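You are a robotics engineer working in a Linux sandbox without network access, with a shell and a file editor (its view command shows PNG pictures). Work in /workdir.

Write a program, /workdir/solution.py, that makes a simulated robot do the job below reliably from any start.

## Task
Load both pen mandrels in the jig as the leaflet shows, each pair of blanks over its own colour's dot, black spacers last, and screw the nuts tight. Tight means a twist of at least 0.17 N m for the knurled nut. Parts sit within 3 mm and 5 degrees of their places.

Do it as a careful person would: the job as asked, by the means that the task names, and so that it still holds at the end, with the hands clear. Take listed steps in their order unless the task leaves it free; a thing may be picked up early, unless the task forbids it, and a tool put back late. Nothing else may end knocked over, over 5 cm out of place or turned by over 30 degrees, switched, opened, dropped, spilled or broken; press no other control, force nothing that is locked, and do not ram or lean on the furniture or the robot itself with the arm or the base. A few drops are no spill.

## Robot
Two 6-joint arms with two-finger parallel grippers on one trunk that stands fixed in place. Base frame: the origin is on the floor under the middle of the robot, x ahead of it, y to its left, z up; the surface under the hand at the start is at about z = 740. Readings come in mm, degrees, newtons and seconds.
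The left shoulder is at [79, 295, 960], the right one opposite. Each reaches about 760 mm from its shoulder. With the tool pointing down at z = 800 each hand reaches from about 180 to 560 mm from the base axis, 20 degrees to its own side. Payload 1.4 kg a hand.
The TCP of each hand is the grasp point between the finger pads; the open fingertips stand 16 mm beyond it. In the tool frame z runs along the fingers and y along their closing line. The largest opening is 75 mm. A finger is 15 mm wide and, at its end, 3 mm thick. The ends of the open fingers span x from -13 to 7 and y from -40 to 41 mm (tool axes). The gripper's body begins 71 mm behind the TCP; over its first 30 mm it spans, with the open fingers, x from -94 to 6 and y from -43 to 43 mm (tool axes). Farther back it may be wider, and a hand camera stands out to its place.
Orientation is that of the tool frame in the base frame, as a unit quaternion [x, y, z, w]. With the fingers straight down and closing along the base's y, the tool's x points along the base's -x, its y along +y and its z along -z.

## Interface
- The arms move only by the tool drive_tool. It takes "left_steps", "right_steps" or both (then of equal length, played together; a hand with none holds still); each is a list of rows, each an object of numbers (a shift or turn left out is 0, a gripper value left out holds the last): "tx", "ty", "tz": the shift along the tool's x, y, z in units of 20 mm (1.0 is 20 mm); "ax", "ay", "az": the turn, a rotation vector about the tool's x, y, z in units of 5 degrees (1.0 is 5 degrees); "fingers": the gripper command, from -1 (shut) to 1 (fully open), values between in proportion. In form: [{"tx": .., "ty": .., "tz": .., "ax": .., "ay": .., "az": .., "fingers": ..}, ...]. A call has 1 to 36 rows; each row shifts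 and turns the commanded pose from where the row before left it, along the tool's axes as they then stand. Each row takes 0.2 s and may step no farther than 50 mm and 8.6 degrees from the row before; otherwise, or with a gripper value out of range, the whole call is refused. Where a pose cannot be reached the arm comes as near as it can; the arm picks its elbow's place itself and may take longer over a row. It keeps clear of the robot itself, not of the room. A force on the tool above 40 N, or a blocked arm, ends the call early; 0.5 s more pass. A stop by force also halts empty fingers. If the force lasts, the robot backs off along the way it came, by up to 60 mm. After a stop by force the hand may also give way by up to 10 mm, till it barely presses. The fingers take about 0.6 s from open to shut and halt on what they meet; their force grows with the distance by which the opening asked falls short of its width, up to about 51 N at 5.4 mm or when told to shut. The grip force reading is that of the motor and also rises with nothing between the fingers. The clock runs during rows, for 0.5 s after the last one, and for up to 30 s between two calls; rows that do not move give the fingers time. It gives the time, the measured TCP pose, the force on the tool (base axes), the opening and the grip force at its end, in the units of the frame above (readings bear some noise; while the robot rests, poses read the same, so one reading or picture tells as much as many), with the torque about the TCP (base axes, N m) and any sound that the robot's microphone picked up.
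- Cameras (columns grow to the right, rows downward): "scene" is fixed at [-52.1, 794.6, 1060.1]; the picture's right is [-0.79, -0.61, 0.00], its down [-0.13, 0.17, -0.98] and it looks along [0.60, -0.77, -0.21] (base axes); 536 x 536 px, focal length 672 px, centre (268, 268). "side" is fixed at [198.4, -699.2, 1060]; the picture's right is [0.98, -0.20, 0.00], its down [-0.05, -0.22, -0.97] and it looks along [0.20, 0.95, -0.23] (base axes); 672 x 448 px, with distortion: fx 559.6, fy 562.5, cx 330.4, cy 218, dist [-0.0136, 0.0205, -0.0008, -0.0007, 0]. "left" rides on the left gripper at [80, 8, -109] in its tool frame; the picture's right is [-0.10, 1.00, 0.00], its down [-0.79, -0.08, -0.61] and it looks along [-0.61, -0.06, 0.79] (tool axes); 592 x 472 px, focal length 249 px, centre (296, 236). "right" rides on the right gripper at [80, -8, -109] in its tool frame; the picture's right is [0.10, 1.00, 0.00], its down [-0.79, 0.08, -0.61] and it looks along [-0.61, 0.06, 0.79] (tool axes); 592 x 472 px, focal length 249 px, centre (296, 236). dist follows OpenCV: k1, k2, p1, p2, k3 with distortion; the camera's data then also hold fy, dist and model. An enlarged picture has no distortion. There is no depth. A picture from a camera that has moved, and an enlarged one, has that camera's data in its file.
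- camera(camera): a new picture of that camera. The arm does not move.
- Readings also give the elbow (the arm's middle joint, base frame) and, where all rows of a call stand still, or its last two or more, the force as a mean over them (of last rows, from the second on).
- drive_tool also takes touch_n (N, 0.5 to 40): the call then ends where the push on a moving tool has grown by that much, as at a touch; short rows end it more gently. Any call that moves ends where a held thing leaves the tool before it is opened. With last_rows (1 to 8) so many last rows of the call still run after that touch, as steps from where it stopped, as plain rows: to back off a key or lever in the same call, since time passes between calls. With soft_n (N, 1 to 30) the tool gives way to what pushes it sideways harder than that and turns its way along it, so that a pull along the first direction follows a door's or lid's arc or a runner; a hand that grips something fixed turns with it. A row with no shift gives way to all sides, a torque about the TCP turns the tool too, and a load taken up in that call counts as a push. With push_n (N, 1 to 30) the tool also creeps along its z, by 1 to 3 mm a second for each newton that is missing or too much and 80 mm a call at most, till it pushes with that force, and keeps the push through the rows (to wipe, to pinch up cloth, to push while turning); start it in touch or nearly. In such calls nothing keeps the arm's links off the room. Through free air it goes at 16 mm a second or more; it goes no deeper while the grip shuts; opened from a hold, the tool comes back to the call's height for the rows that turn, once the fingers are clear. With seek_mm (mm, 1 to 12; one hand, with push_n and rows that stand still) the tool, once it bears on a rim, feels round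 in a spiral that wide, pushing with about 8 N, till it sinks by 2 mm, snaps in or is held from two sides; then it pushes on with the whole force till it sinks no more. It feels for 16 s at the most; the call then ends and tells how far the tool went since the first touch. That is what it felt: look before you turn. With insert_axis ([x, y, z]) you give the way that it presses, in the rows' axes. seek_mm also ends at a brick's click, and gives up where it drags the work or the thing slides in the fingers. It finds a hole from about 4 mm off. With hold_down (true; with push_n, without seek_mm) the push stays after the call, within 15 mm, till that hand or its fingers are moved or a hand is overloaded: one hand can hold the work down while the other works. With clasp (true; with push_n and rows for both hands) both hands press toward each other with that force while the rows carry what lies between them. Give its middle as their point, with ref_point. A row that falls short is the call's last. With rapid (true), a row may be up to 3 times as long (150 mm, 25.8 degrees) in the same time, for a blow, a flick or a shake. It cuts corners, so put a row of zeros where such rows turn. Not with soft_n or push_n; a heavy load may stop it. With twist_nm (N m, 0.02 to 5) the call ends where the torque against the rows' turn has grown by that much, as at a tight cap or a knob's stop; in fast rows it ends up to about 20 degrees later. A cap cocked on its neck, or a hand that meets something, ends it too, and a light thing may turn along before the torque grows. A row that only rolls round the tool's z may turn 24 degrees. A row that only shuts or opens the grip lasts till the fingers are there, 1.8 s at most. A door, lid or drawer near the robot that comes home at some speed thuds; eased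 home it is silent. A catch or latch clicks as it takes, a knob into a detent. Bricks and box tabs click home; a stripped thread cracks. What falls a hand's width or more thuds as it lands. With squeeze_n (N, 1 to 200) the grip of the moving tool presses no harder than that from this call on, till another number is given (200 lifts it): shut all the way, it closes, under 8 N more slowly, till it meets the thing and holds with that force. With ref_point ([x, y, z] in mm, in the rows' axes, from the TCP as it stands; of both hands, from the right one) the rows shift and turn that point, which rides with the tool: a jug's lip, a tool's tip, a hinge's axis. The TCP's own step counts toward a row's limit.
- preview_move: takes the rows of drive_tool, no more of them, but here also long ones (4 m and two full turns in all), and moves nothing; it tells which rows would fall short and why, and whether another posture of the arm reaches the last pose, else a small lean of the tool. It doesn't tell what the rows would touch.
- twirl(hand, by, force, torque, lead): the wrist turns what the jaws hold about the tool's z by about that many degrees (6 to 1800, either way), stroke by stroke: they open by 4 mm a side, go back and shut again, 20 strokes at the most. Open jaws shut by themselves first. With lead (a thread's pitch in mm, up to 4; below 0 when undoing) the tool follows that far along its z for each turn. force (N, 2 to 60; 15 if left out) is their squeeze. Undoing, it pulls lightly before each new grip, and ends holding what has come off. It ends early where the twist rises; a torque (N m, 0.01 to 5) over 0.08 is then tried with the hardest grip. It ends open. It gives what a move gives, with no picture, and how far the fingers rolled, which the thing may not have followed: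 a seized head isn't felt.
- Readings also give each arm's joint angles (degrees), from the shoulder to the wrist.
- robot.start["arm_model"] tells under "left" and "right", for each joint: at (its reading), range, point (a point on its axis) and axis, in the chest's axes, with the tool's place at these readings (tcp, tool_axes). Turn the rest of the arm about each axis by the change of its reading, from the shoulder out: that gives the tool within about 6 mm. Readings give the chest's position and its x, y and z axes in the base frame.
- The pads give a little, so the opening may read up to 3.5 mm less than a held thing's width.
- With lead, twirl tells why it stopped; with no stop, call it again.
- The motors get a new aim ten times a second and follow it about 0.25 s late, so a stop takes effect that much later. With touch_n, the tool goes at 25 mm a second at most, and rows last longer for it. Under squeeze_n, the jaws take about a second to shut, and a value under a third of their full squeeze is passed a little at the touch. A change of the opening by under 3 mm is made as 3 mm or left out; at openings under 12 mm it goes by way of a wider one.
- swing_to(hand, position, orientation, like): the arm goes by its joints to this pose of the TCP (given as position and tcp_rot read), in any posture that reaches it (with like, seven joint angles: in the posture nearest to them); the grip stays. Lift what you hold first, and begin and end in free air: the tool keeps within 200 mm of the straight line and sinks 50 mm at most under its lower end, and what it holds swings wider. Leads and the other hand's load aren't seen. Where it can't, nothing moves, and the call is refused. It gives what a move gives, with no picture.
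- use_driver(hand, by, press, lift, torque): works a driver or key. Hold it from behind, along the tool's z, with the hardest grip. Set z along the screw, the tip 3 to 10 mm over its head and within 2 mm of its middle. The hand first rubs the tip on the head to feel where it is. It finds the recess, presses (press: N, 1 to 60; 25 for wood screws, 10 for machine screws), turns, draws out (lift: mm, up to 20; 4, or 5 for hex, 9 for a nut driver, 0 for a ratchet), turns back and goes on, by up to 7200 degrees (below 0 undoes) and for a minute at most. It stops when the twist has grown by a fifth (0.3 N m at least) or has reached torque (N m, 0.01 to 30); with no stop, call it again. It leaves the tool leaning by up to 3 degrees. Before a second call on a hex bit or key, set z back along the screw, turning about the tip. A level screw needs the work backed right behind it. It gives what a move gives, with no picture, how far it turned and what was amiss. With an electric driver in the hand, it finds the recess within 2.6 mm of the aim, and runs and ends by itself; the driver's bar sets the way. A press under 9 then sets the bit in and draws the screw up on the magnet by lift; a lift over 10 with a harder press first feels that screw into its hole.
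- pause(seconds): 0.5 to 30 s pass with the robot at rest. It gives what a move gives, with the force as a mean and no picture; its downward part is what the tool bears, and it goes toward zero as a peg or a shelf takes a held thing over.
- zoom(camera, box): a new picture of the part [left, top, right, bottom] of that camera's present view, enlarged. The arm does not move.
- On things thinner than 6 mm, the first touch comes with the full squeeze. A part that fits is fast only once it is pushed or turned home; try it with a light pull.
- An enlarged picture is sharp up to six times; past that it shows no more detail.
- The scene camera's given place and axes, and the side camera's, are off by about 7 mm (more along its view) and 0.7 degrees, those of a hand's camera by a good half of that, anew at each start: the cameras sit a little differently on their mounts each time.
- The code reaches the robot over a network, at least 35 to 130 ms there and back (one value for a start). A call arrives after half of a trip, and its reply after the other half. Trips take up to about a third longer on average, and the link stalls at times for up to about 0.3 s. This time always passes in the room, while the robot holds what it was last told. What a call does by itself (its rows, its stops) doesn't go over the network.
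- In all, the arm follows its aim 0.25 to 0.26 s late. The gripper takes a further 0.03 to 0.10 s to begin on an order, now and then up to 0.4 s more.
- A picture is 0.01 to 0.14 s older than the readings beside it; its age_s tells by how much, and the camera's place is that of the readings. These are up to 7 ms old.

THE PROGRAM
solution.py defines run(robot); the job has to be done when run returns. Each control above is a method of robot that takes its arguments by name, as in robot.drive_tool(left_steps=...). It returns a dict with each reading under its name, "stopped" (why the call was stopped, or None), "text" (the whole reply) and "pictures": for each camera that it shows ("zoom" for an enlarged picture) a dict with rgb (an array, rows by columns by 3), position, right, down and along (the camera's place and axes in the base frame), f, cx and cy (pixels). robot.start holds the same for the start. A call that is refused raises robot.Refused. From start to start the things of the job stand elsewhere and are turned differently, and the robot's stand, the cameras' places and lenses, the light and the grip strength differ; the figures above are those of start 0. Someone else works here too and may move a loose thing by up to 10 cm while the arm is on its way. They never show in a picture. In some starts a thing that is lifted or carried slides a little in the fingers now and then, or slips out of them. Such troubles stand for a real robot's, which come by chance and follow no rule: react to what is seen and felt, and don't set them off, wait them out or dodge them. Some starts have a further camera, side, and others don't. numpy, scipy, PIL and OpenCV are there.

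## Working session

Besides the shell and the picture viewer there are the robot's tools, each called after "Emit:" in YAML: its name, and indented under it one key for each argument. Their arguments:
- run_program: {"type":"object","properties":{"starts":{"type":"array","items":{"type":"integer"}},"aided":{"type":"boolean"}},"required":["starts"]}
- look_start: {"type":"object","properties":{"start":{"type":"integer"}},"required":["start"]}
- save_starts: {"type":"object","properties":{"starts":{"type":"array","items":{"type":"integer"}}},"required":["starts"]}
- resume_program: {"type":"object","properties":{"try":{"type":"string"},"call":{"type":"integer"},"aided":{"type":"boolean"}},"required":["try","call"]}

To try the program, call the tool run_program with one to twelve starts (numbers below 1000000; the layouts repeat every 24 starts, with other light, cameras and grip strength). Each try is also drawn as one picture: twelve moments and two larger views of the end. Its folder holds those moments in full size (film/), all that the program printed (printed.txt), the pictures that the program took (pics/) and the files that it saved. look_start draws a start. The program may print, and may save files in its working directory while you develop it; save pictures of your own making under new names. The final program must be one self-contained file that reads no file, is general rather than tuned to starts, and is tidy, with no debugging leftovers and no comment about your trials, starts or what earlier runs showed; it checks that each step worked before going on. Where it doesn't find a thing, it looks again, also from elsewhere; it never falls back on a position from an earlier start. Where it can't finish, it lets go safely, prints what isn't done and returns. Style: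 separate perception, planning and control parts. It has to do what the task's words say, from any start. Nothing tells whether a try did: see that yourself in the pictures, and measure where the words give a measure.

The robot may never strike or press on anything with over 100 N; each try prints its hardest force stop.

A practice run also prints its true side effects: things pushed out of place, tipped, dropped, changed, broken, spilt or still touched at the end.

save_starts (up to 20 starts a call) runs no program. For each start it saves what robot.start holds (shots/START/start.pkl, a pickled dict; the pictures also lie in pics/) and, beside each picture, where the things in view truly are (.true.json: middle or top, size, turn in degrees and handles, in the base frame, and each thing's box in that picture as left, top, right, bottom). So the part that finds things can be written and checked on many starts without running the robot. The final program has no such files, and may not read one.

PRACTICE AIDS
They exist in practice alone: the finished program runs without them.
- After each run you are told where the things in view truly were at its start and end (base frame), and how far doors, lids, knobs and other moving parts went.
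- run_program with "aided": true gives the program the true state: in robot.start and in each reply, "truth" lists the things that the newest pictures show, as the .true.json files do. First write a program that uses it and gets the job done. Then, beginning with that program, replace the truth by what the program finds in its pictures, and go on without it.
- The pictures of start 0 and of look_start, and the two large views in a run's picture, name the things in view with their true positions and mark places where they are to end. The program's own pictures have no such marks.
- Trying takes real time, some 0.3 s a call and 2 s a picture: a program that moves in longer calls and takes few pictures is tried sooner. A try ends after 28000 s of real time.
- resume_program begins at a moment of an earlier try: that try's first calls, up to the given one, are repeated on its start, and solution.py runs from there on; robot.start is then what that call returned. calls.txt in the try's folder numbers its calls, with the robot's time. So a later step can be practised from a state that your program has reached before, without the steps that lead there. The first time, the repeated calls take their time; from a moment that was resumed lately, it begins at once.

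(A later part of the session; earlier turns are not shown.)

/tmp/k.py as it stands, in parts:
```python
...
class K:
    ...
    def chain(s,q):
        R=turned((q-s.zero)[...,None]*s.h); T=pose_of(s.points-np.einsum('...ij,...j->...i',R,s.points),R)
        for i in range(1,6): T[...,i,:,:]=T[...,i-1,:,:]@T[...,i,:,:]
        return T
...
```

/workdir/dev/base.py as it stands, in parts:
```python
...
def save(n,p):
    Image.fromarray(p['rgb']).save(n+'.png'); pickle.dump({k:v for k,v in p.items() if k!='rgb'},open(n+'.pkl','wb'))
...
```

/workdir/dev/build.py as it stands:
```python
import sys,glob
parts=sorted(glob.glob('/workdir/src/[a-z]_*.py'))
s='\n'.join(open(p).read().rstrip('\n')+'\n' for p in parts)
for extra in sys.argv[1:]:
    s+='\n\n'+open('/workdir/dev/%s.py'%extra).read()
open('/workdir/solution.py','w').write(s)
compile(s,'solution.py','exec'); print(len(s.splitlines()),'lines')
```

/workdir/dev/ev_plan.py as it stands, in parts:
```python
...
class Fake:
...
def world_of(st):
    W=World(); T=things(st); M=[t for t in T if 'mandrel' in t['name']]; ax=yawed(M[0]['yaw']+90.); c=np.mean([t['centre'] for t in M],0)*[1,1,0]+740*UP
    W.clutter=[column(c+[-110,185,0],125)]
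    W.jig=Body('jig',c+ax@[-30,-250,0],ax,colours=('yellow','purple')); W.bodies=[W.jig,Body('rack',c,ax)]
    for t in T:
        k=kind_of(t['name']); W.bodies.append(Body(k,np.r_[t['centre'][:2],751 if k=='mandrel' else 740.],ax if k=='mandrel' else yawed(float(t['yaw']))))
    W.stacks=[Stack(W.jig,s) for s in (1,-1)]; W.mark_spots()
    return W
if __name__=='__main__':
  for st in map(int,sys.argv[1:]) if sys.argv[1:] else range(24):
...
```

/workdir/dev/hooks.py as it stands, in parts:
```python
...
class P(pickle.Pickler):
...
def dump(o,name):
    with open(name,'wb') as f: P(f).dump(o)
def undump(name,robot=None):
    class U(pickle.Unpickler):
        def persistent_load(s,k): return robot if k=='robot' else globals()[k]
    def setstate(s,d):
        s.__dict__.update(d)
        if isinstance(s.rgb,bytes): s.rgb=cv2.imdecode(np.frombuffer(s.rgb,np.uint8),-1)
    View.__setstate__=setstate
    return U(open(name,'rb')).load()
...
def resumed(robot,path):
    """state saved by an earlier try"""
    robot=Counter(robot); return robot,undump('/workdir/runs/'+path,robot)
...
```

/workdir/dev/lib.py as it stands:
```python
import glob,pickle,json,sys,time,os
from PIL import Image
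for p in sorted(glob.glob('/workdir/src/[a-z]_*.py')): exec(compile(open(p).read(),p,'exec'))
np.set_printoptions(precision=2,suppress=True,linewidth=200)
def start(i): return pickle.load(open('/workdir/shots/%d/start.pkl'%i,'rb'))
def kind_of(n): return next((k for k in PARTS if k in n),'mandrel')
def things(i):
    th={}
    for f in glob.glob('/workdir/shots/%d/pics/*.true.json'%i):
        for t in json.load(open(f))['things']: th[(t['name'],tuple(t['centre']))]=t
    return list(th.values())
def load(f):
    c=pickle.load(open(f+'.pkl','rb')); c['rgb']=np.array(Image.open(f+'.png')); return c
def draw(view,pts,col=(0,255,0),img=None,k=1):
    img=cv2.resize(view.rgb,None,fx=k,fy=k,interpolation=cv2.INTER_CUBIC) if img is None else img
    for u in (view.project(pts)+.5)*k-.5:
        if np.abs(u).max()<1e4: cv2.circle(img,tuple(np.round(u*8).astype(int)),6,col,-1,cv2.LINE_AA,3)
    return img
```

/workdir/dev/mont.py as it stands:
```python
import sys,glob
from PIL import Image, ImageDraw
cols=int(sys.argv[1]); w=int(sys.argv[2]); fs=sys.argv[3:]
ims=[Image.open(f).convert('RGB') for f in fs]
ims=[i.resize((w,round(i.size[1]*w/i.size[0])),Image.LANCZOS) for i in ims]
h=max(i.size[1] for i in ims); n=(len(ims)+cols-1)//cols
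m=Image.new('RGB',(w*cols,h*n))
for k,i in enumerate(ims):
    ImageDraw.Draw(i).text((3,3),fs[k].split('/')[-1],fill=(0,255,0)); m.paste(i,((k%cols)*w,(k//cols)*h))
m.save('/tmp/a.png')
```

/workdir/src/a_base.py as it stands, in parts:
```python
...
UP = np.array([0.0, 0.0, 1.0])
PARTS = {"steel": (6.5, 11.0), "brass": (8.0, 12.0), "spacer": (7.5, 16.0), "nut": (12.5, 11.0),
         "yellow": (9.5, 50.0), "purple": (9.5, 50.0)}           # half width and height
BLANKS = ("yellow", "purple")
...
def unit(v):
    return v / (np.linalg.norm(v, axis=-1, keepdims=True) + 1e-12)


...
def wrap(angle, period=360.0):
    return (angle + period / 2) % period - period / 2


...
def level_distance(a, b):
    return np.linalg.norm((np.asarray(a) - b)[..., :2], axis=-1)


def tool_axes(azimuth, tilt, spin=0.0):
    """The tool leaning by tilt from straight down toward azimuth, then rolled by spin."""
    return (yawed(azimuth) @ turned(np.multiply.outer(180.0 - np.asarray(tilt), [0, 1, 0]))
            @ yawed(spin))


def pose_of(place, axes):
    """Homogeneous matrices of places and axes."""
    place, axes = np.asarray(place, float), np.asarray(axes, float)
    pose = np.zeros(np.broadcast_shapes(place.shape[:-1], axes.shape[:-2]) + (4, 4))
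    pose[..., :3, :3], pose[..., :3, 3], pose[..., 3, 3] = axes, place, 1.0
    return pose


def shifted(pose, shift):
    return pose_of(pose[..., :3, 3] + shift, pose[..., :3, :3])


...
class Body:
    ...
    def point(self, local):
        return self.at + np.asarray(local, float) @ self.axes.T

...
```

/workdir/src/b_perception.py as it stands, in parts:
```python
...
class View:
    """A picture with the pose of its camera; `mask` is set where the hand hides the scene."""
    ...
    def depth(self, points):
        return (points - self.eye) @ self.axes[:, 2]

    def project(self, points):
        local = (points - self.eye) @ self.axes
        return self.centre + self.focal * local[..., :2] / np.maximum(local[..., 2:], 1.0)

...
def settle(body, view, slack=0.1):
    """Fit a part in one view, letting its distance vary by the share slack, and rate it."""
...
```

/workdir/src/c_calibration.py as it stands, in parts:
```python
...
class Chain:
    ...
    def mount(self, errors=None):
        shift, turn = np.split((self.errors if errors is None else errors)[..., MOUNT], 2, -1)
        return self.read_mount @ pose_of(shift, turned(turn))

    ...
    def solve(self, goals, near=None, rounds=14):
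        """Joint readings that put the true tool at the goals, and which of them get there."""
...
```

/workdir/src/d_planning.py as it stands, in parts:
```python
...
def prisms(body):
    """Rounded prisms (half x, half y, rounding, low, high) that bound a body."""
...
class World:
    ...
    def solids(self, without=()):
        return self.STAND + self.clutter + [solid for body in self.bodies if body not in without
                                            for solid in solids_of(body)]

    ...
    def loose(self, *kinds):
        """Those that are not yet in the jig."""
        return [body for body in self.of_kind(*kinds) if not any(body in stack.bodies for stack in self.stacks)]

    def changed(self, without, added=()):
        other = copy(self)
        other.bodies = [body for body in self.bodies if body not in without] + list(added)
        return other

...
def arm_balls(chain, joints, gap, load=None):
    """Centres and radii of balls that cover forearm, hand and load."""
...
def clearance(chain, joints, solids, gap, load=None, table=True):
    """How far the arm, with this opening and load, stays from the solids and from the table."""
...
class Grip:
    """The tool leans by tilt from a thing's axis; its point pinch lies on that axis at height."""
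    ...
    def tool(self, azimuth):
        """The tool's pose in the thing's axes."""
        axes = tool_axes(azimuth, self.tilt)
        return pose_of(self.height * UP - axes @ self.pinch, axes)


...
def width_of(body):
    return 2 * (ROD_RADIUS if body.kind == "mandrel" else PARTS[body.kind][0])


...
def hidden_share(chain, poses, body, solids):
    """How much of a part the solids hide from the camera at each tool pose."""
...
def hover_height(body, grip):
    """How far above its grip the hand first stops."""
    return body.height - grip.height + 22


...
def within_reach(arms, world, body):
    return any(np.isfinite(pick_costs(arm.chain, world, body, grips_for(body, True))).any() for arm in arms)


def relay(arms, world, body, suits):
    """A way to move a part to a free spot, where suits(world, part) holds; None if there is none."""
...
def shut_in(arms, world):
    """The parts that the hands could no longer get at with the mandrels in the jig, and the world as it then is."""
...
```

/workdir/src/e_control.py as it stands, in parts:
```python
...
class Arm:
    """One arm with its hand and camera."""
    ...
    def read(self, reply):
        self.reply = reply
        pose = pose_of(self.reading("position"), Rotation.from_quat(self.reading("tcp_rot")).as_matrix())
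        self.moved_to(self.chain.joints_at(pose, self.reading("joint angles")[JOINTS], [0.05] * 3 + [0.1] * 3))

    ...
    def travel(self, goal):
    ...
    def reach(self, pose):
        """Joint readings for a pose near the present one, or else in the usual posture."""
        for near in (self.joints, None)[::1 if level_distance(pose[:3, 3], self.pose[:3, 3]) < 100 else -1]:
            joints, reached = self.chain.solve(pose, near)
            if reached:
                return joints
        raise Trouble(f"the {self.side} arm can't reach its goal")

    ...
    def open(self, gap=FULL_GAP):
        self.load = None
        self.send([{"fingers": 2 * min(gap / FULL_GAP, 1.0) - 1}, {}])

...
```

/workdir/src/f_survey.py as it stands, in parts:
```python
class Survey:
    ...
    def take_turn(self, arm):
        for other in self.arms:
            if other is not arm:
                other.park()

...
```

```bash
cd /workdir && cat > /tmp/l.py <<'E'
exec(open('/workdir/dev/ev_plan.py').read().split("if __name__")[0])
import matplotlib; matplotlib.use('Agg')
E
python3 -c "import matplotlib" 2>&1; cat > /tmp/l.py <<'E'
exec(open('/workdir/dev/ev_plan.py').read().split("if __name__")[0])
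ims=[]
for st in (6,9,10,14,16,21):
    W=world_of(st); R=Fake(start(st)); arms=[Arm(R,h,W) for h in ('left','right')]
    parts,later=shut_in(arms,W); img=np.full((560,800,3),255,np.uint8); P=lambda p:(int(480-p[1]),int(720-p[0]))
    for b in W.bodies:
        x,y,r,lo,hi=prisms(b)[0]
        if r: cv2.circle(img,P(b.at),int(r),(255,0,0) if b in parts else (0,0,0),2)
        else: cv2.polylines(img,[np.array([P(b.point([sx*x,sy*y,0])) for sx,sy in((1,1),(1,-1),(-1,-1),(-1,1))])],True,(255,0,0) if b in parts else (0,0,0),2)
        cv2.putText(img,b.kind[:2],P(b.at+[-22,10,0]),0,.5,(0,0,255))
    cv2.putText(img,str(st),(10,40),0,1,(0,0,0)); Image.fromarray(img).save('/tmp/p%02d.png'%st)
    for p in parts:
        print(st,p.kind,p.at[:2],round(wrap(p.yaw,90)),'now',within_reach(arms,W,p),'alone',within_reach(arms,W.changed(W.loose(*PARTS)),p),'relay any',relay(arms,W,p,lambda *a:True) is not None)
E
rm -f /tmp/p??.png; python3 /tmp/l.py; python3 dev/mont.py 3 600 /tmp/p??.png
```

```text
Traceback (most recent call last):
  File "<string>", line 1, in <module>
    import matplotlib
ModuleNotFoundError: No module named 'matplotlib'
6 yellow [423. 245.] -4 now False alone False relay any False
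9 yellow [391. 246.] -27 now False alone False relay any False
9 spacer [561.  21.] -34 now False alone False relay any False
10 purple [439. 342.] 27 now False alone False relay any False
10 spacer [631.  54.] 29 now False alone False relay any False
14 purple [634. 128.] 11 now False alone False relay any False
14 yellow [661. 186.] 41 now False alone False relay any False
16 spacer [539. 208.] -32 now False alone False relay any False
```

View /tmp/a.png

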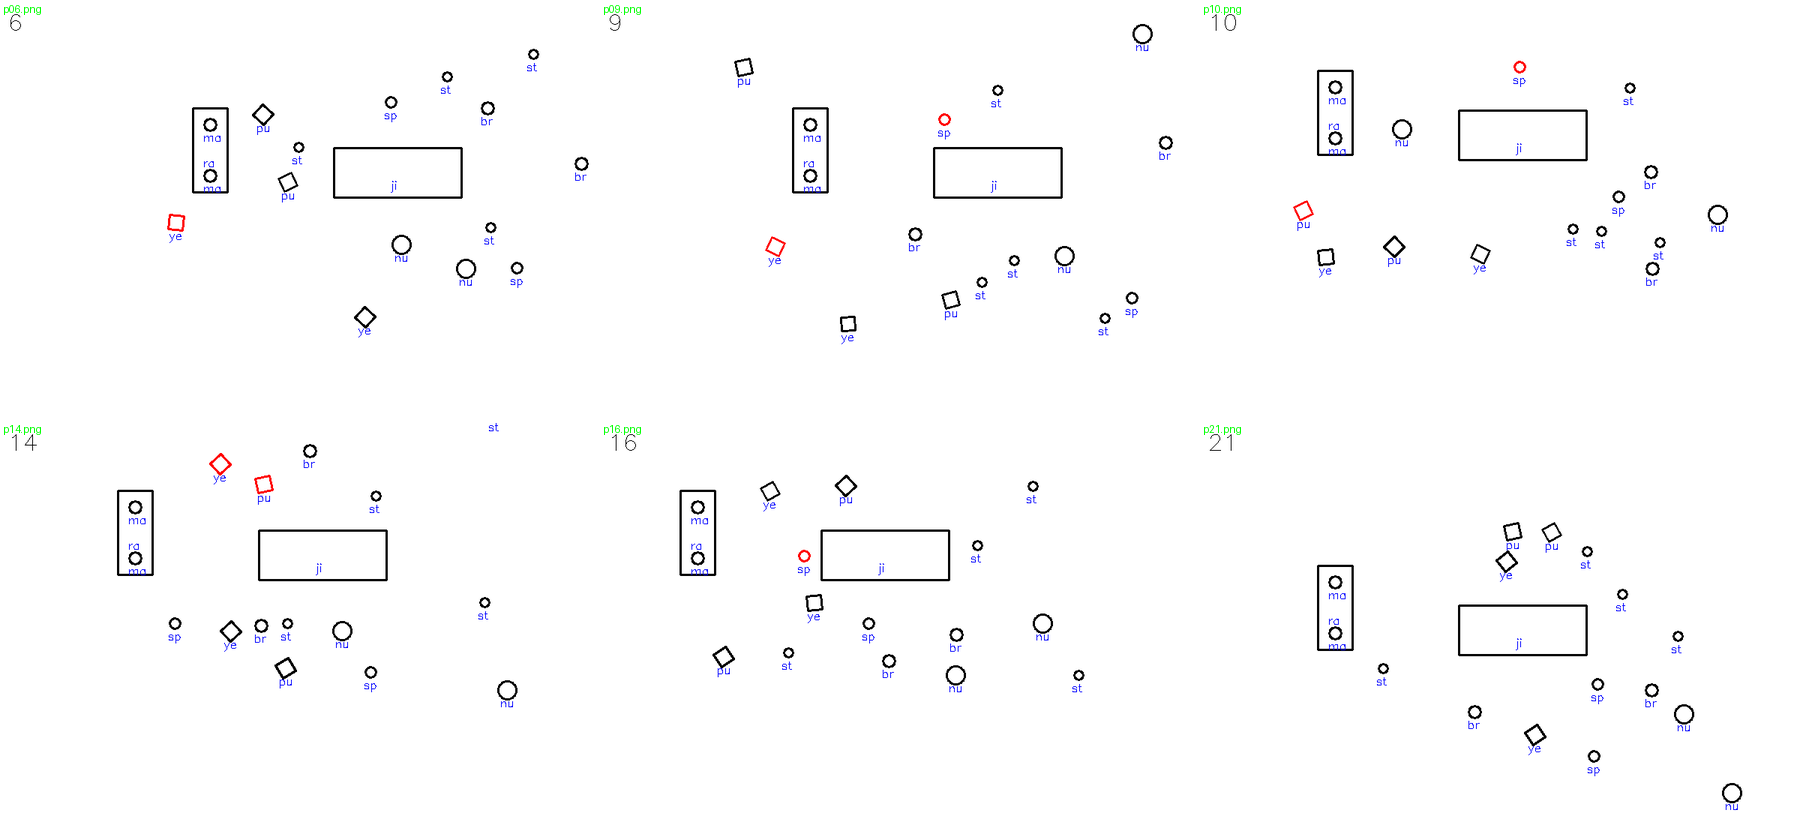

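```bash
cd /workdir && cat > dev/ev_why.py <<'E'
exec(open('/workdir/dev/ev_plan.py').read().split("if __name__")[0])
def why(arms,W,p,tilts=(4,12,20,27,34,41,48)):
    for a in arms:
        rows=[]
        for t in tilts:
            g=Grip(t,38,(0,0,7)) if p.kind in BLANKS else Grip(t,9,(1.5,0,12)); az=np.arange(-120,121,10.); P=pose_of(p.at,np.eye(3))@g.tool(az); sol=W.solids([p]); H=hover_height(p,g)
            j,ok=a.chain.solve(P); j2,ok2=a.chain.solve(shifted(P,H*UP)); c=np.minimum(clearance(a.chain,j,sol,width_of(p)+12,table=False),clearance(a.chain,j2,sol,width_of(p)+12,table=False)); h=hidden_share(a.chain,shifted(P,H*UP),p,sol)
            rows.append(''.join('.' if not(o and o2) else 'C' if x<-3 else 'c' if x<3 else 'H' if y>.3 else '#' for o,o2,x,y in zip(ok,ok2,c,h)))
        if set(''.join(rows))!={'.'}: print('  ',a.side[0],*rows)
if __name__=='__main__':
  for st,xy in ((9,(561,21)),(10,(631,54)),(14,(634,128)),(14,(661,186)),(16,(539,208)),(16,(632,152)),(21,(530,45))):
    W=world_of(st); W.clutter=[]; R=Fake(start(st)); arms=[Arm(R,h,W) for h in ('left','right')]; p=min(W.bodies,key=lambda b:level_distance(b.at,np.r_[xy,0])); print(st,p.kind,p.at[:2],round(wrap(p.yaw,90)))
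    why(arms,W.changed(W.loose(*PARTS)),p); print('   later'); why(arms,shut_in(arms,W)[1],p)
E
python3 dev/ev_why.py
```

```text
9 spacer [561.  21.] -34
   later
10 spacer [631.  54.] 29
   later
14 purple [634. 128.] 11
   later
14 yellow [661. 186.] 41
   later
16 spacer [539. 208.] -32
   l C C C . . . .
   later
   l C C C . . . .
16 purple [632. 152.] 44
   later
21 yellow [531.  71.] 39Traceback (most recent call last):
  File "/workdir/dev/ev_why.py", line 13, in <module>
    why(arms,W.changed(W.loose(*PARTS)),p); print('   later'); why(arms,shut_in(arms,W)[1],p)
    ~~~^^^^^^^^^^^^^^^^^^^^^^^^^^^^^^^^^^^
  File "/workdir/dev/ev_why.py", line 8, in why
    rows.append(''.join('.' if not(o and o2) else 'C' if x<-3 else 'c' if x<3 else 'H' if y>.3 else '#' for o,o2,x,y in zip(ok,ok2,c,h)))
                ~~~~~~~^^^^^^^^^^^^^^^^^^^^^^^^^^^^^^^^^^^^^^^^^^^^^^^^^^^^^^^^^^^^^^^^^^^^^^^^^^^^^^^^^^^^^^^^^^^^^^^^^^^^^^^^^^^^^^^^^
  File "/workdir/dev/ev_why.py", line 8, in <genexpr>
    rows.append(''.join('.' if not(o and o2) else 'C' if x<-3 else 'c' if x<3 else 'H' if y>.3 else '#' for o,o2,x,y in zip(ok,ok2,c,h)))
                                                                                          ^^^^
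ValueError: The truth value of an array with more than one element is ambiguous. Use a.any() or a.all()
```

```bash
cd /workdir && sed -i 's/h=hidden_share(a.chain,shifted(P,H\*UP),p,sol)/h=hidden_share(a.chain,shifted(P,H*UP)[None],p,sol)[0]/' dev/ev_why.py && python3 dev/ev_why.py
```

```text
9 spacer [561.  21.] -34
   l ......................... ......................... ......................... ....CCCCCCCcccc.......... ...CCCCCCCCCCCCC......... ...CCCCCCCCCCCCC......... ...CCCCCCCCCCCCCC........
   r ......................... ......................... ......................... .............ccCCCC...... ...........CCCCCCCCCC.... ..........CCCCCCCCCCCC... .........CCCCCCCCCCCCC...
   later
   l ......................... ......................... ......................... ....CCCCCCCCCCC.......... ...CCCCCCCCCCCCC......... ...CCCCCCCCCCCCC......... ...CCCCCCCCCCCCCC........
   r ......................... ......................... ......................... .............CCCCCC...... ...........CCCCCCCCCC.... ..........CCCCCCCCCCCC... .........CCCCCCCCCCCCC...
10 spacer [631.  54.] 29
   l ......................... ......................... ......................... ......................... .......cCCCCC............ ......cCCCCcccC.......... .....cCCCCCCCCCC.........
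   r ......................... ......................... ......................... ......................... ......................... ......................... .............CCCCC.......
   later
   l ......................... ......................... ......................... ......................... .......CCCCCC............ ......CCCCCCCcC.......... .....cCCCCCCCCCC.........
   r ......................... ......................... ......................... ......................... ......................... ......................... .............CCCCC.......
14 purple [634. 128.] 11
   l ......................... ......................... ......................... ......................... ......######HHH.......... .....cc#####ccCC......... .....CC#####ccCCC........
   later
   l ......................... ......................... ......................... ......................... ......#####cCCC.......... .....cc####cCCCC......... .....CC####CCCCCC........
14 yellow [661. 186.] 41
   l ......................... ......................... ......................... ......................... ........C######.......... .......CCc####CC......... ......CCCC####CCC........
   later
   l ......................... ......................... ......................... ......................... ........#######.......... .......CCc####CC......... ......CCCC####CCC........
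16 spacer [539. 208.] -32
   l CCCCCCCCCCCCCCCCCCCccHc.. CCCCCCCCCCCCCCCCCCCccHc.. CCCCCCCCCCCCCCCCCCCCCc... .CCCCCCCCCCCCCCCCCCCCC... .CCCCcCCCCCCCCCCCCCCCC... ..CCCCccCCCCCCCCCCCCC.... ..CCCCccCCCCCCCCCCCCC....
   later
   l CCCCCCCCCCCCCCCCCCCcCCC.. CCCCCCCCCCCCCCCCCCCcCCC.. CCCCCCCCCCCCCCCCCCCCCC... .CCCCCCCCCCCCCCCCCCCCC... .CCCCcCCCCCCCCCCCCCCCC... ..CCCCccCCCCCCCCCCCCC.... ..CCCCccCCCCCCCCCCCCC....
16 purple [632. 152.] 44
   l ......................... ......................... ......................... ........######........... ......####HHHHHc......... .....#####HcccCCC........ .....#####HcHccCC........
   later
   l ......................... ......................... ......................... ........cCCCCC........... ......##cCCCCCCC......... .....#####CCCCCCC........ .....###ccCCCCCCC........
21 yellow [531.  71.] 39
   l #..................###... .#################....... .##################...... .##################...... .#########HHHHHH##....... .#######HCCcccCCCC....... ..######HCCcHccCCC.......
   r ......................... ......................... ......................... ......................... ............HHH######.... ...........cccCCCC####... ..........cHHcCCCC####...
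   later
   l c..................###... .cccccccccCCccccCC....... .#########C#####CCc...... .######cCCCCCcc#CCc...... .#####cCCCCCCCcHCC....... .#####cCCCCCCCCCCC....... ..######CCCCCCCCCC.......
   r ......................... ......................... ......................... ......................... ............CCCCCCCCC.... ...........CCCCCCCCCc#... ..........CCCCCCCCCC##...
```

```bash
cd /workdir && cat > dev/x_hand.py <<'E'
def run(robot):
    robot,S=resumed(robot,'017_start0/survey.pkl'); W=S.world; a=S.arms[0]; out=[]
    for b in S.arms: b.drift=np.zeros(6); del b.__dict__['bias']
    S.take_turn(a); a.open(27)
    for az in (38,-52,-7):
        T=pose_of([300,400,930],tool_axes(az,0)); a.travel(a.reach(T)); a.settle(T,1,1)
        v=View(robot.start['pictures']['scene']) if 'scene' in robot.start['pictures'] else View(robot.camera(camera='scene')['pictures']['scene'])
        c=v.project(T[:3,3]+100*UP); c=np.clip(c,200,336); box=[int(c[0]-200),int(c[1]-200),int(c[0]+200),int(c[1]+200)]
        z=View(robot.zoom(camera='scene',box=box)['pictures']['zoom']); out.append((z,a.joints,a.pose))
    dump((out,a.chain),'hand.pkl')
E
python3 dev/build.py hooks x_hand
```

```text
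2422 lines
```

Emit:
resume_program:
  try: "runs/017_start0"
  call: 71

```text
start 0: the program ran to its end; ended at 204 s after 18 calls; force stops 0; side effects: none; picture: runs/030_start0/film.png
truly, at the start (base frame, mm): pen mandrel middle [486.0, 350.0, 871.0], turned -90.0 degrees; steel bushing middle [390.0, 17.0, 745.0], turned -148.0 degrees; purple pen blank middle [404.0, 116.0, 765.0], turned -113.0 degrees; brass bushing middle [403.0, -38.0, 746.0], turned -87.0 degrees; purple pen blank middle [300.0, 341.0, 765.0], turned -142.0 degrees; steel bushing middle [318.0, -14.0, 745.0], turned 45.0 degrees; black spacer middle [289.0, -52.0, 748.0], turned -99.0 degrees; pen mandrel middle [554.0, 350.0, 871.0], turned -90.0 degrees; steel bushing middle [366.0, -24.0, 745.0], turned 74.0 degrees; yellow pen blank middle [395.0, 262.0, 765.0], turned 150.0 degrees; brass bushing middle [395.0, 177.0, 746.0], turned -77.0 degrees; yellow pen blank middle [338.0, 39.0, 765.0], turned -7.0 degrees; steel bushing middle [334.0, 80.0, 745.0], turned -108.0 degrees; black spacer middle [454.0, -39.0, 748.0], turned -95.0 degrees; knurled nut middle [298.0, -175.0, 745.0], turned 119.0 degrees; knurled nut middle [407.0, -80.0, 745.0], turned -141.0 degrees
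truly, at the end (base frame, mm): pen mandrel middle [486.0, 350.0, 871.0], turned -90.0 degrees; steel bushing middle [390.0, 17.0, 745.0], turned -148.0 degrees; purple pen blank middle [404.0, 116.0, 765.0], turned -113.0 degrees; brass bushing middle [403.0, -38.0, 746.0], turned -87.0 degrees; purple pen blank middle [300.0, 341.0, 765.0], turned -142.0 degrees; steel bushing middle [318.0, -14.0, 745.0], turned 45.0 degrees; black spacer middle [289.0, -52.0, 748.0], turned -99.0 degrees; pen mandrel middle [554.0, 350.0, 871.0], turned -90.0 degrees; steel bushing middle [366.0, -24.0, 745.0], turned 74.0 degrees; yellow pen blank middle [395.0, 262.0, 765.0], turned 150.0 degrees; brass bushing middle [395.0, 177.0, 746.0], turned -77.0 degrees; yellow pen blank middle [338.0, 39.0, 765.0], turned -7.0 degrees; steel bushing middle [334.0, 80.0, 745.0], turned -108.0 degrees; black spacer middle [454.0, -39.0, 748.0], turned -95.0 degrees; knurled nut middle [298.0, -175.0, 745.0], turned 119.0 degrees; knurled nut middle [407.0, -80.0, 745.0], turned -141.0 degrees
```

```bash
cd /workdir && cat > dev/ev_hand.py <<'E'
exec(open('/workdir/dev/lib.py').read()); exec(open('/workdir/dev/hooks.py').read())
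out,ch=undump(sorted(glob.glob('runs/*/hand.pkl'))[-1])
for n,(v,j,P) in enumerate(out):
    img=cv2.resize((255*(v.rgb/255.)**.6).astype(np.uint8),None,fx=2,fy=2,interpolation=cv2.INTER_CUBIC); c,r=arm_balls(ch,j,27.); m=np.zeros(img.shape[:2],np.uint8)
    for p,q,d in zip(v.project(c),r,v.depth(c)): cv2.circle(m,tuple(np.round(p*2).astype(int)),int(round(2*q*v.focal/d)),255,-1)
    cv2.drawContours(img,cv2.findContours(m,cv2.RETR_LIST,cv2.CHAIN_APPROX_NONE)[0],-1,(0,255,0),1)
    cv2.circle(img,tuple(np.round(v.project((P@ch.mount())[:3,3])*2).astype(int)),4,(255,0,0),-1); print(2*v.focal/v.depth(P[:3,3]),P[:3,:3].T@unit(P[:3,3]+100*UP-v.eye))
    Image.fromarray(img[100:1000,150:1000]).save('/tmp/h%d.png'%n)
E
python3 dev/ev_hand.py; python3 dev/mont.py 3 640 /tmp/h?.png
```

```text
3.315664106322706 [-0.07 -1.    0.06]
3.31576261514704 [-1.    0.06  0.06]
3.3150639383024587 [-0.75 -0.66  0.06]
```

View /tmp/a.png

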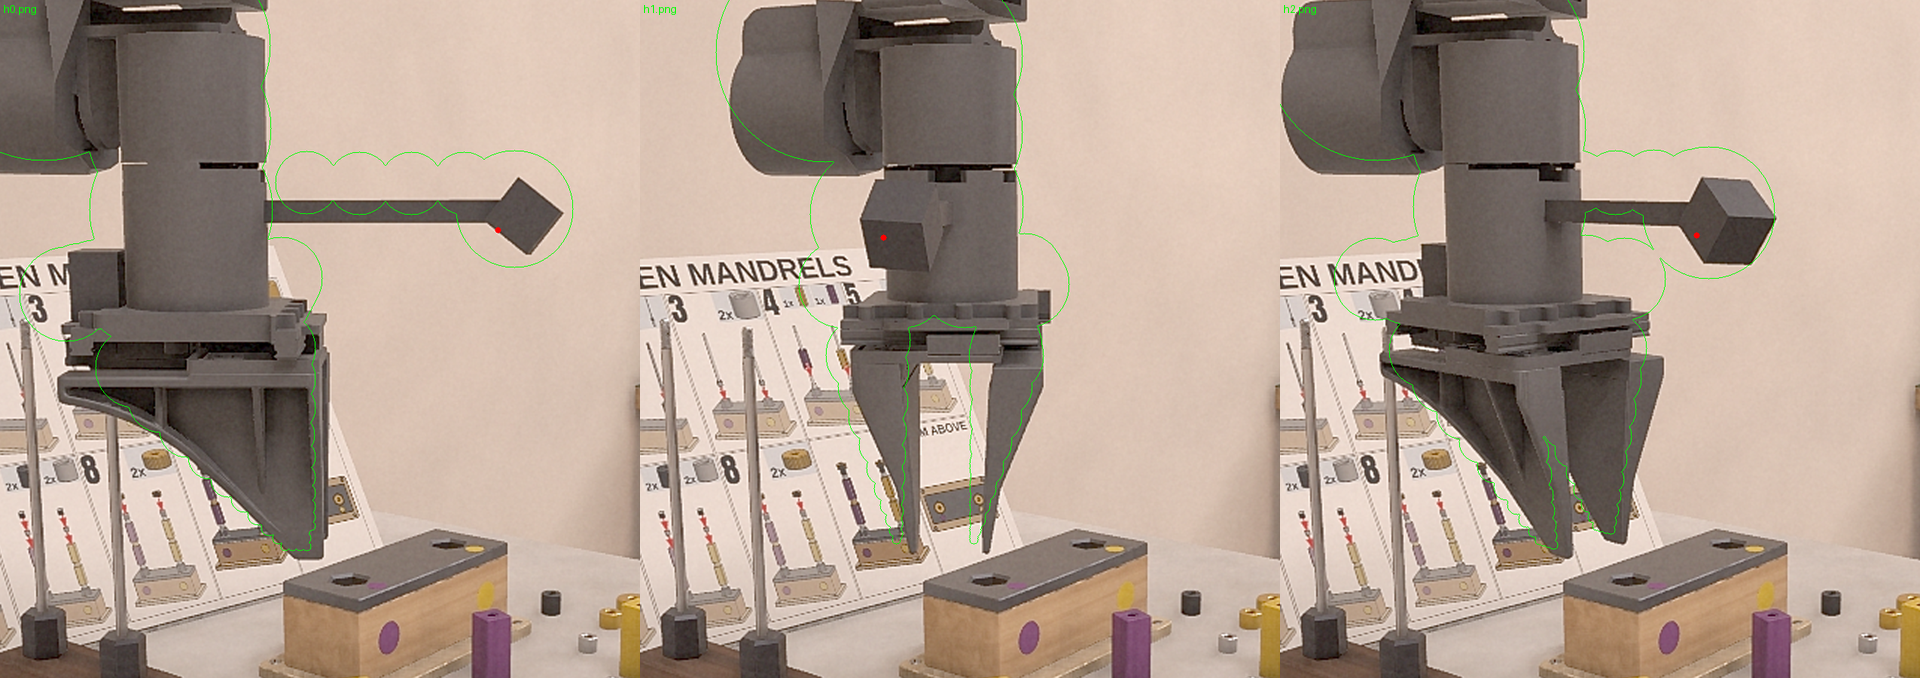

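```bash
cd /workdir && wc -l src/*.py dev/*.py && cat src/a_base.py
```

```text
   178 src/a_base.py
   654 src/b_perception.py
   213 src/c_calibration.py
   516 src/d_planning.py
   257 src/e_control.py
   139 src/f_survey.py
   297 src/g_skills.py
    81 src/h_job.py
    94 dev/base.py
     7 dev/build.py
     8 dev/ds.py
    35 dev/ev_det.py
    10 dev/ev_floor.py
    22 dev/ev_fric.py
     8 dev/ev_hand.py
    22 dev/ev_plan.py
    13 dev/ev_see.py
    41 dev/ev_shape.py
    18 dev/ev_survey.py
    13 dev/ev_why.py
    66 dev/hooks.py
    36 dev/kin.py
    18 dev/lib.py
    10 dev/mont.py
    56 dev/per.py
    10 dev/sh_survey.py
     7 dev/sub.py
    10 dev/x_hand.py
    10 dev/x_m1.py
    14 dev/x_m2.py
    36 dev/x_n1.py
    21 dev/x_pulse.py
    20 dev/x_settle.py
    14 dev/x_survey.py
    33 dev/x_sync.py
  2987 total
"""Load two pen mandrels in their jig and screw the nuts tight.

Lengths are in mm and angles in degrees, in the robot's base frame.  The file has four parts:
perception, the arms' calibration, planning and control, followed by the job itself.
"""
from contextlib import suppress
from copy import copy
from dataclasses import dataclass, field, replace
from functools import cached_property, partial
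from itertools import combinations, product

import cv2
import numpy as np
from scipy.sparse.csgraph import dijkstra
from scipy.spatial.transform import Rotation

# ======================================================================================
# Dimensions of the kit and of the hand
# ======================================================================================

TABLE = 740.0
AREA = ((190.0, 760.0), (-680.0, 680.0))                         # the table within the arms' reach
UP = np.array([0.0, 0.0, 1.0])

PARTS = {"steel": (6.5, 11.0), "brass": (8.0, 12.0), "spacer": (7.5, 16.0), "nut": (12.5, 11.0),
         "yellow": (9.5, 50.0), "purple": (9.5, 50.0)}           # half width and height
BLANKS = ("yellow", "purple")
COUNTS = {"steel": 4, "brass": 2, "spacer": 2, "nut": 2, "yellow": 2, "purple": 2}
ORDER = ("mandrel", "steel", "blank", "brass", "blank", "steel", "spacer", "nut")
WEIGHTS = {"steel": 0.08, "brass": 0.16, "spacer": 0.1, "nut": 0.4, "yellow": 0.2, "purple": 0.2, "mandrel": 2.0}
CHAMFERS = {"steel": 0.45, "brass": 0.5, "spacer": 0.5, "nut": 0.9}
BORE, BORE_MOUTH = 3.3, 4.15

JIG_HEIGHT, JIG_HALF, JIG_FOOT = 67.0, (33.0, 85.0), (47.0, 99.0)
SOCKET_OFFSET, SOCKET_MOUTH, DOT_OFFSET, DOT_RADIUS = 55.0, 13.3, 23.5, 6.5
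RACK_HEIGHT, RACK_HALF, RACK_FOOT, RACK_PITCH = 56.0, (56.0, 23.0), (80.0, 36.0), 68.0
FOOT_HEIGHT, RACK_SEAT = 8.0, 11.0
SOCKET_DEPTH, HEX_TURN = 10.0, 0.0

MANDREL, SHANK, COLLAR_TOP = 240.0, 46.0, 72.0                   # measured from its lower end
THREAD, PITCH, NUT_START = 16.0, 1.0, 228.5
ROD_RADIUS, COLLAR_FLAT, SHANK_RADIUS, SHANK_END = 3.1, 11.0, 8.75, 7.7

HEIGHTS = {"jig": JIG_HEIGHT, "rack": RACK_HEIGHT, "socket": 0.0, "mandrel": MANDREL,
           **{kind: height for kind, (_, height) in PARTS.items()}}

FULL_GAP = 75.0


class Trouble(Exception):
    """A step did not work."""


# ======================================================================================
# Geometry
# ======================================================================================

def unit(v):
    return v / (np.linalg.norm(v, axis=-1, keepdims=True) + 1e-12)


def turned(vector):
    """Matrices of rotation vectors that are given in degrees."""
    vector = np.asarray(vector, float)
    flat = Rotation.from_rotvec(np.radians(vector.reshape(-1, 3))).as_matrix()
    return flat.reshape(vector.shape + (3,))


def turn_of(matrix):
    """Rotation vectors, in degrees, of matrices."""
    flat = Rotation.from_matrix(matrix.reshape(-1, 3, 3)).as_rotvec(degrees=True)
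    return flat.reshape(matrix.shape[:-1])


def yawed(angle):
    return turned(np.multiply.outer(angle, UP))


def heading(angle):
    return yawed(angle)[..., 0]


def bearing(v):
    return np.degrees(np.arctan2(v[..., 1], v[..., 0]))


def wrap(angle, period=360.0):
    return (angle + period / 2) % period - period / 2


def evenly(limit, step):
    """Values from -limit to limit, about step apart, with zero among them."""
    count = int(limit / step + 0.5)
    return np.arange(-count, count + 1) * limit / max(count, 1)


def level_distance(a, b):
    return np.linalg.norm((np.asarray(a) - b)[..., :2], axis=-1)


def tool_axes(azimuth, tilt, spin=0.0):
    """The tool leaning by tilt from straight down toward azimuth, then rolled by spin."""
    return (yawed(azimuth) @ turned(np.multiply.outer(180.0 - np.asarray(tilt), [0, 1, 0]))
            @ yawed(spin))


def pose_of(place, axes):
    """Homogeneous matrices of places and axes."""
    place, axes = np.asarray(place, float), np.asarray(axes, float)
    pose = np.zeros(np.broadcast_shapes(place.shape[:-1], axes.shape[:-2]) + (4, 4))
    pose[..., :3, :3], pose[..., :3, 3], pose[..., 3, 3] = axes, place, 1.0
    return pose


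def shifted(pose, shift):
    return pose_of(pose[..., :3, 3] + shift, pose[..., :3, :3])


def swung(pose, centre, angles):
    """A pose turned about the upright through centre, rising and sinking as on the thread."""
    return pose_of(centre + np.multiply.outer(angles, UP) * PITCH / 360, yawed(angles)) @ shifted(pose, -centre)


def carried(pose, points):
    """Points given in a pose's own axes, in the frame of that pose."""
    return points @ np.swapaxes(pose[..., :3, :3], -1, -2) + pose[..., None, :3, 3]


def difference(goal, pose):
    """The shift and the turn that take pose to goal."""
    turn = turn_of(goal[..., :3, :3] @ np.swapaxes(pose[..., :3, :3], -1, -2))
    return np.concatenate([goal[..., :3, 3] - pose[..., :3, 3], turn], -1)


@dataclass(eq=False)
class Body:
    """A rigid thing; `at` is the middle of its lower face."""
    kind: str
    at: np.ndarray
    axes: np.ndarray = field(default_factory=lambda: np.eye(3))
    score: float = 0.0
    colours: tuple = ()
    feature: object = None                               # the piece of it that is looked for, if not all
    pivot: float = None                                  # the height of that piece

    def point(self, local):
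        return self.at + np.asarray(local, float) @ self.axes.T

    def local(self, point):
        return (point - self.at) @ self.axes

    @property
    def yaw(self):
        return bearing(self.axes[:, 0])

    @property
    def height(self):
        return HEIGHTS[self.kind]

    @property
    def middle(self):
        return self.point([0, 0, self.height / 2 if self.pivot is None else self.pivot])

    @property
    def top(self):
        return self.point([0, 0, self.height])

    @property
    def pose(self):
        return pose_of(self.at, self.axes)

    def moved(self, shift, turn=(0, 0, 0)):
        """A copy that is shifted, and turned about its middle."""
        turn = turned(turn)
        return replace(self, at=self.middle + shift + turn @ (self.at - self.middle), axes=turn @ self.axes)

    def posed(self, pose):
        return replace(self, at=pose[:3, 3].copy(), axes=pose[:3, :3].copy())
```

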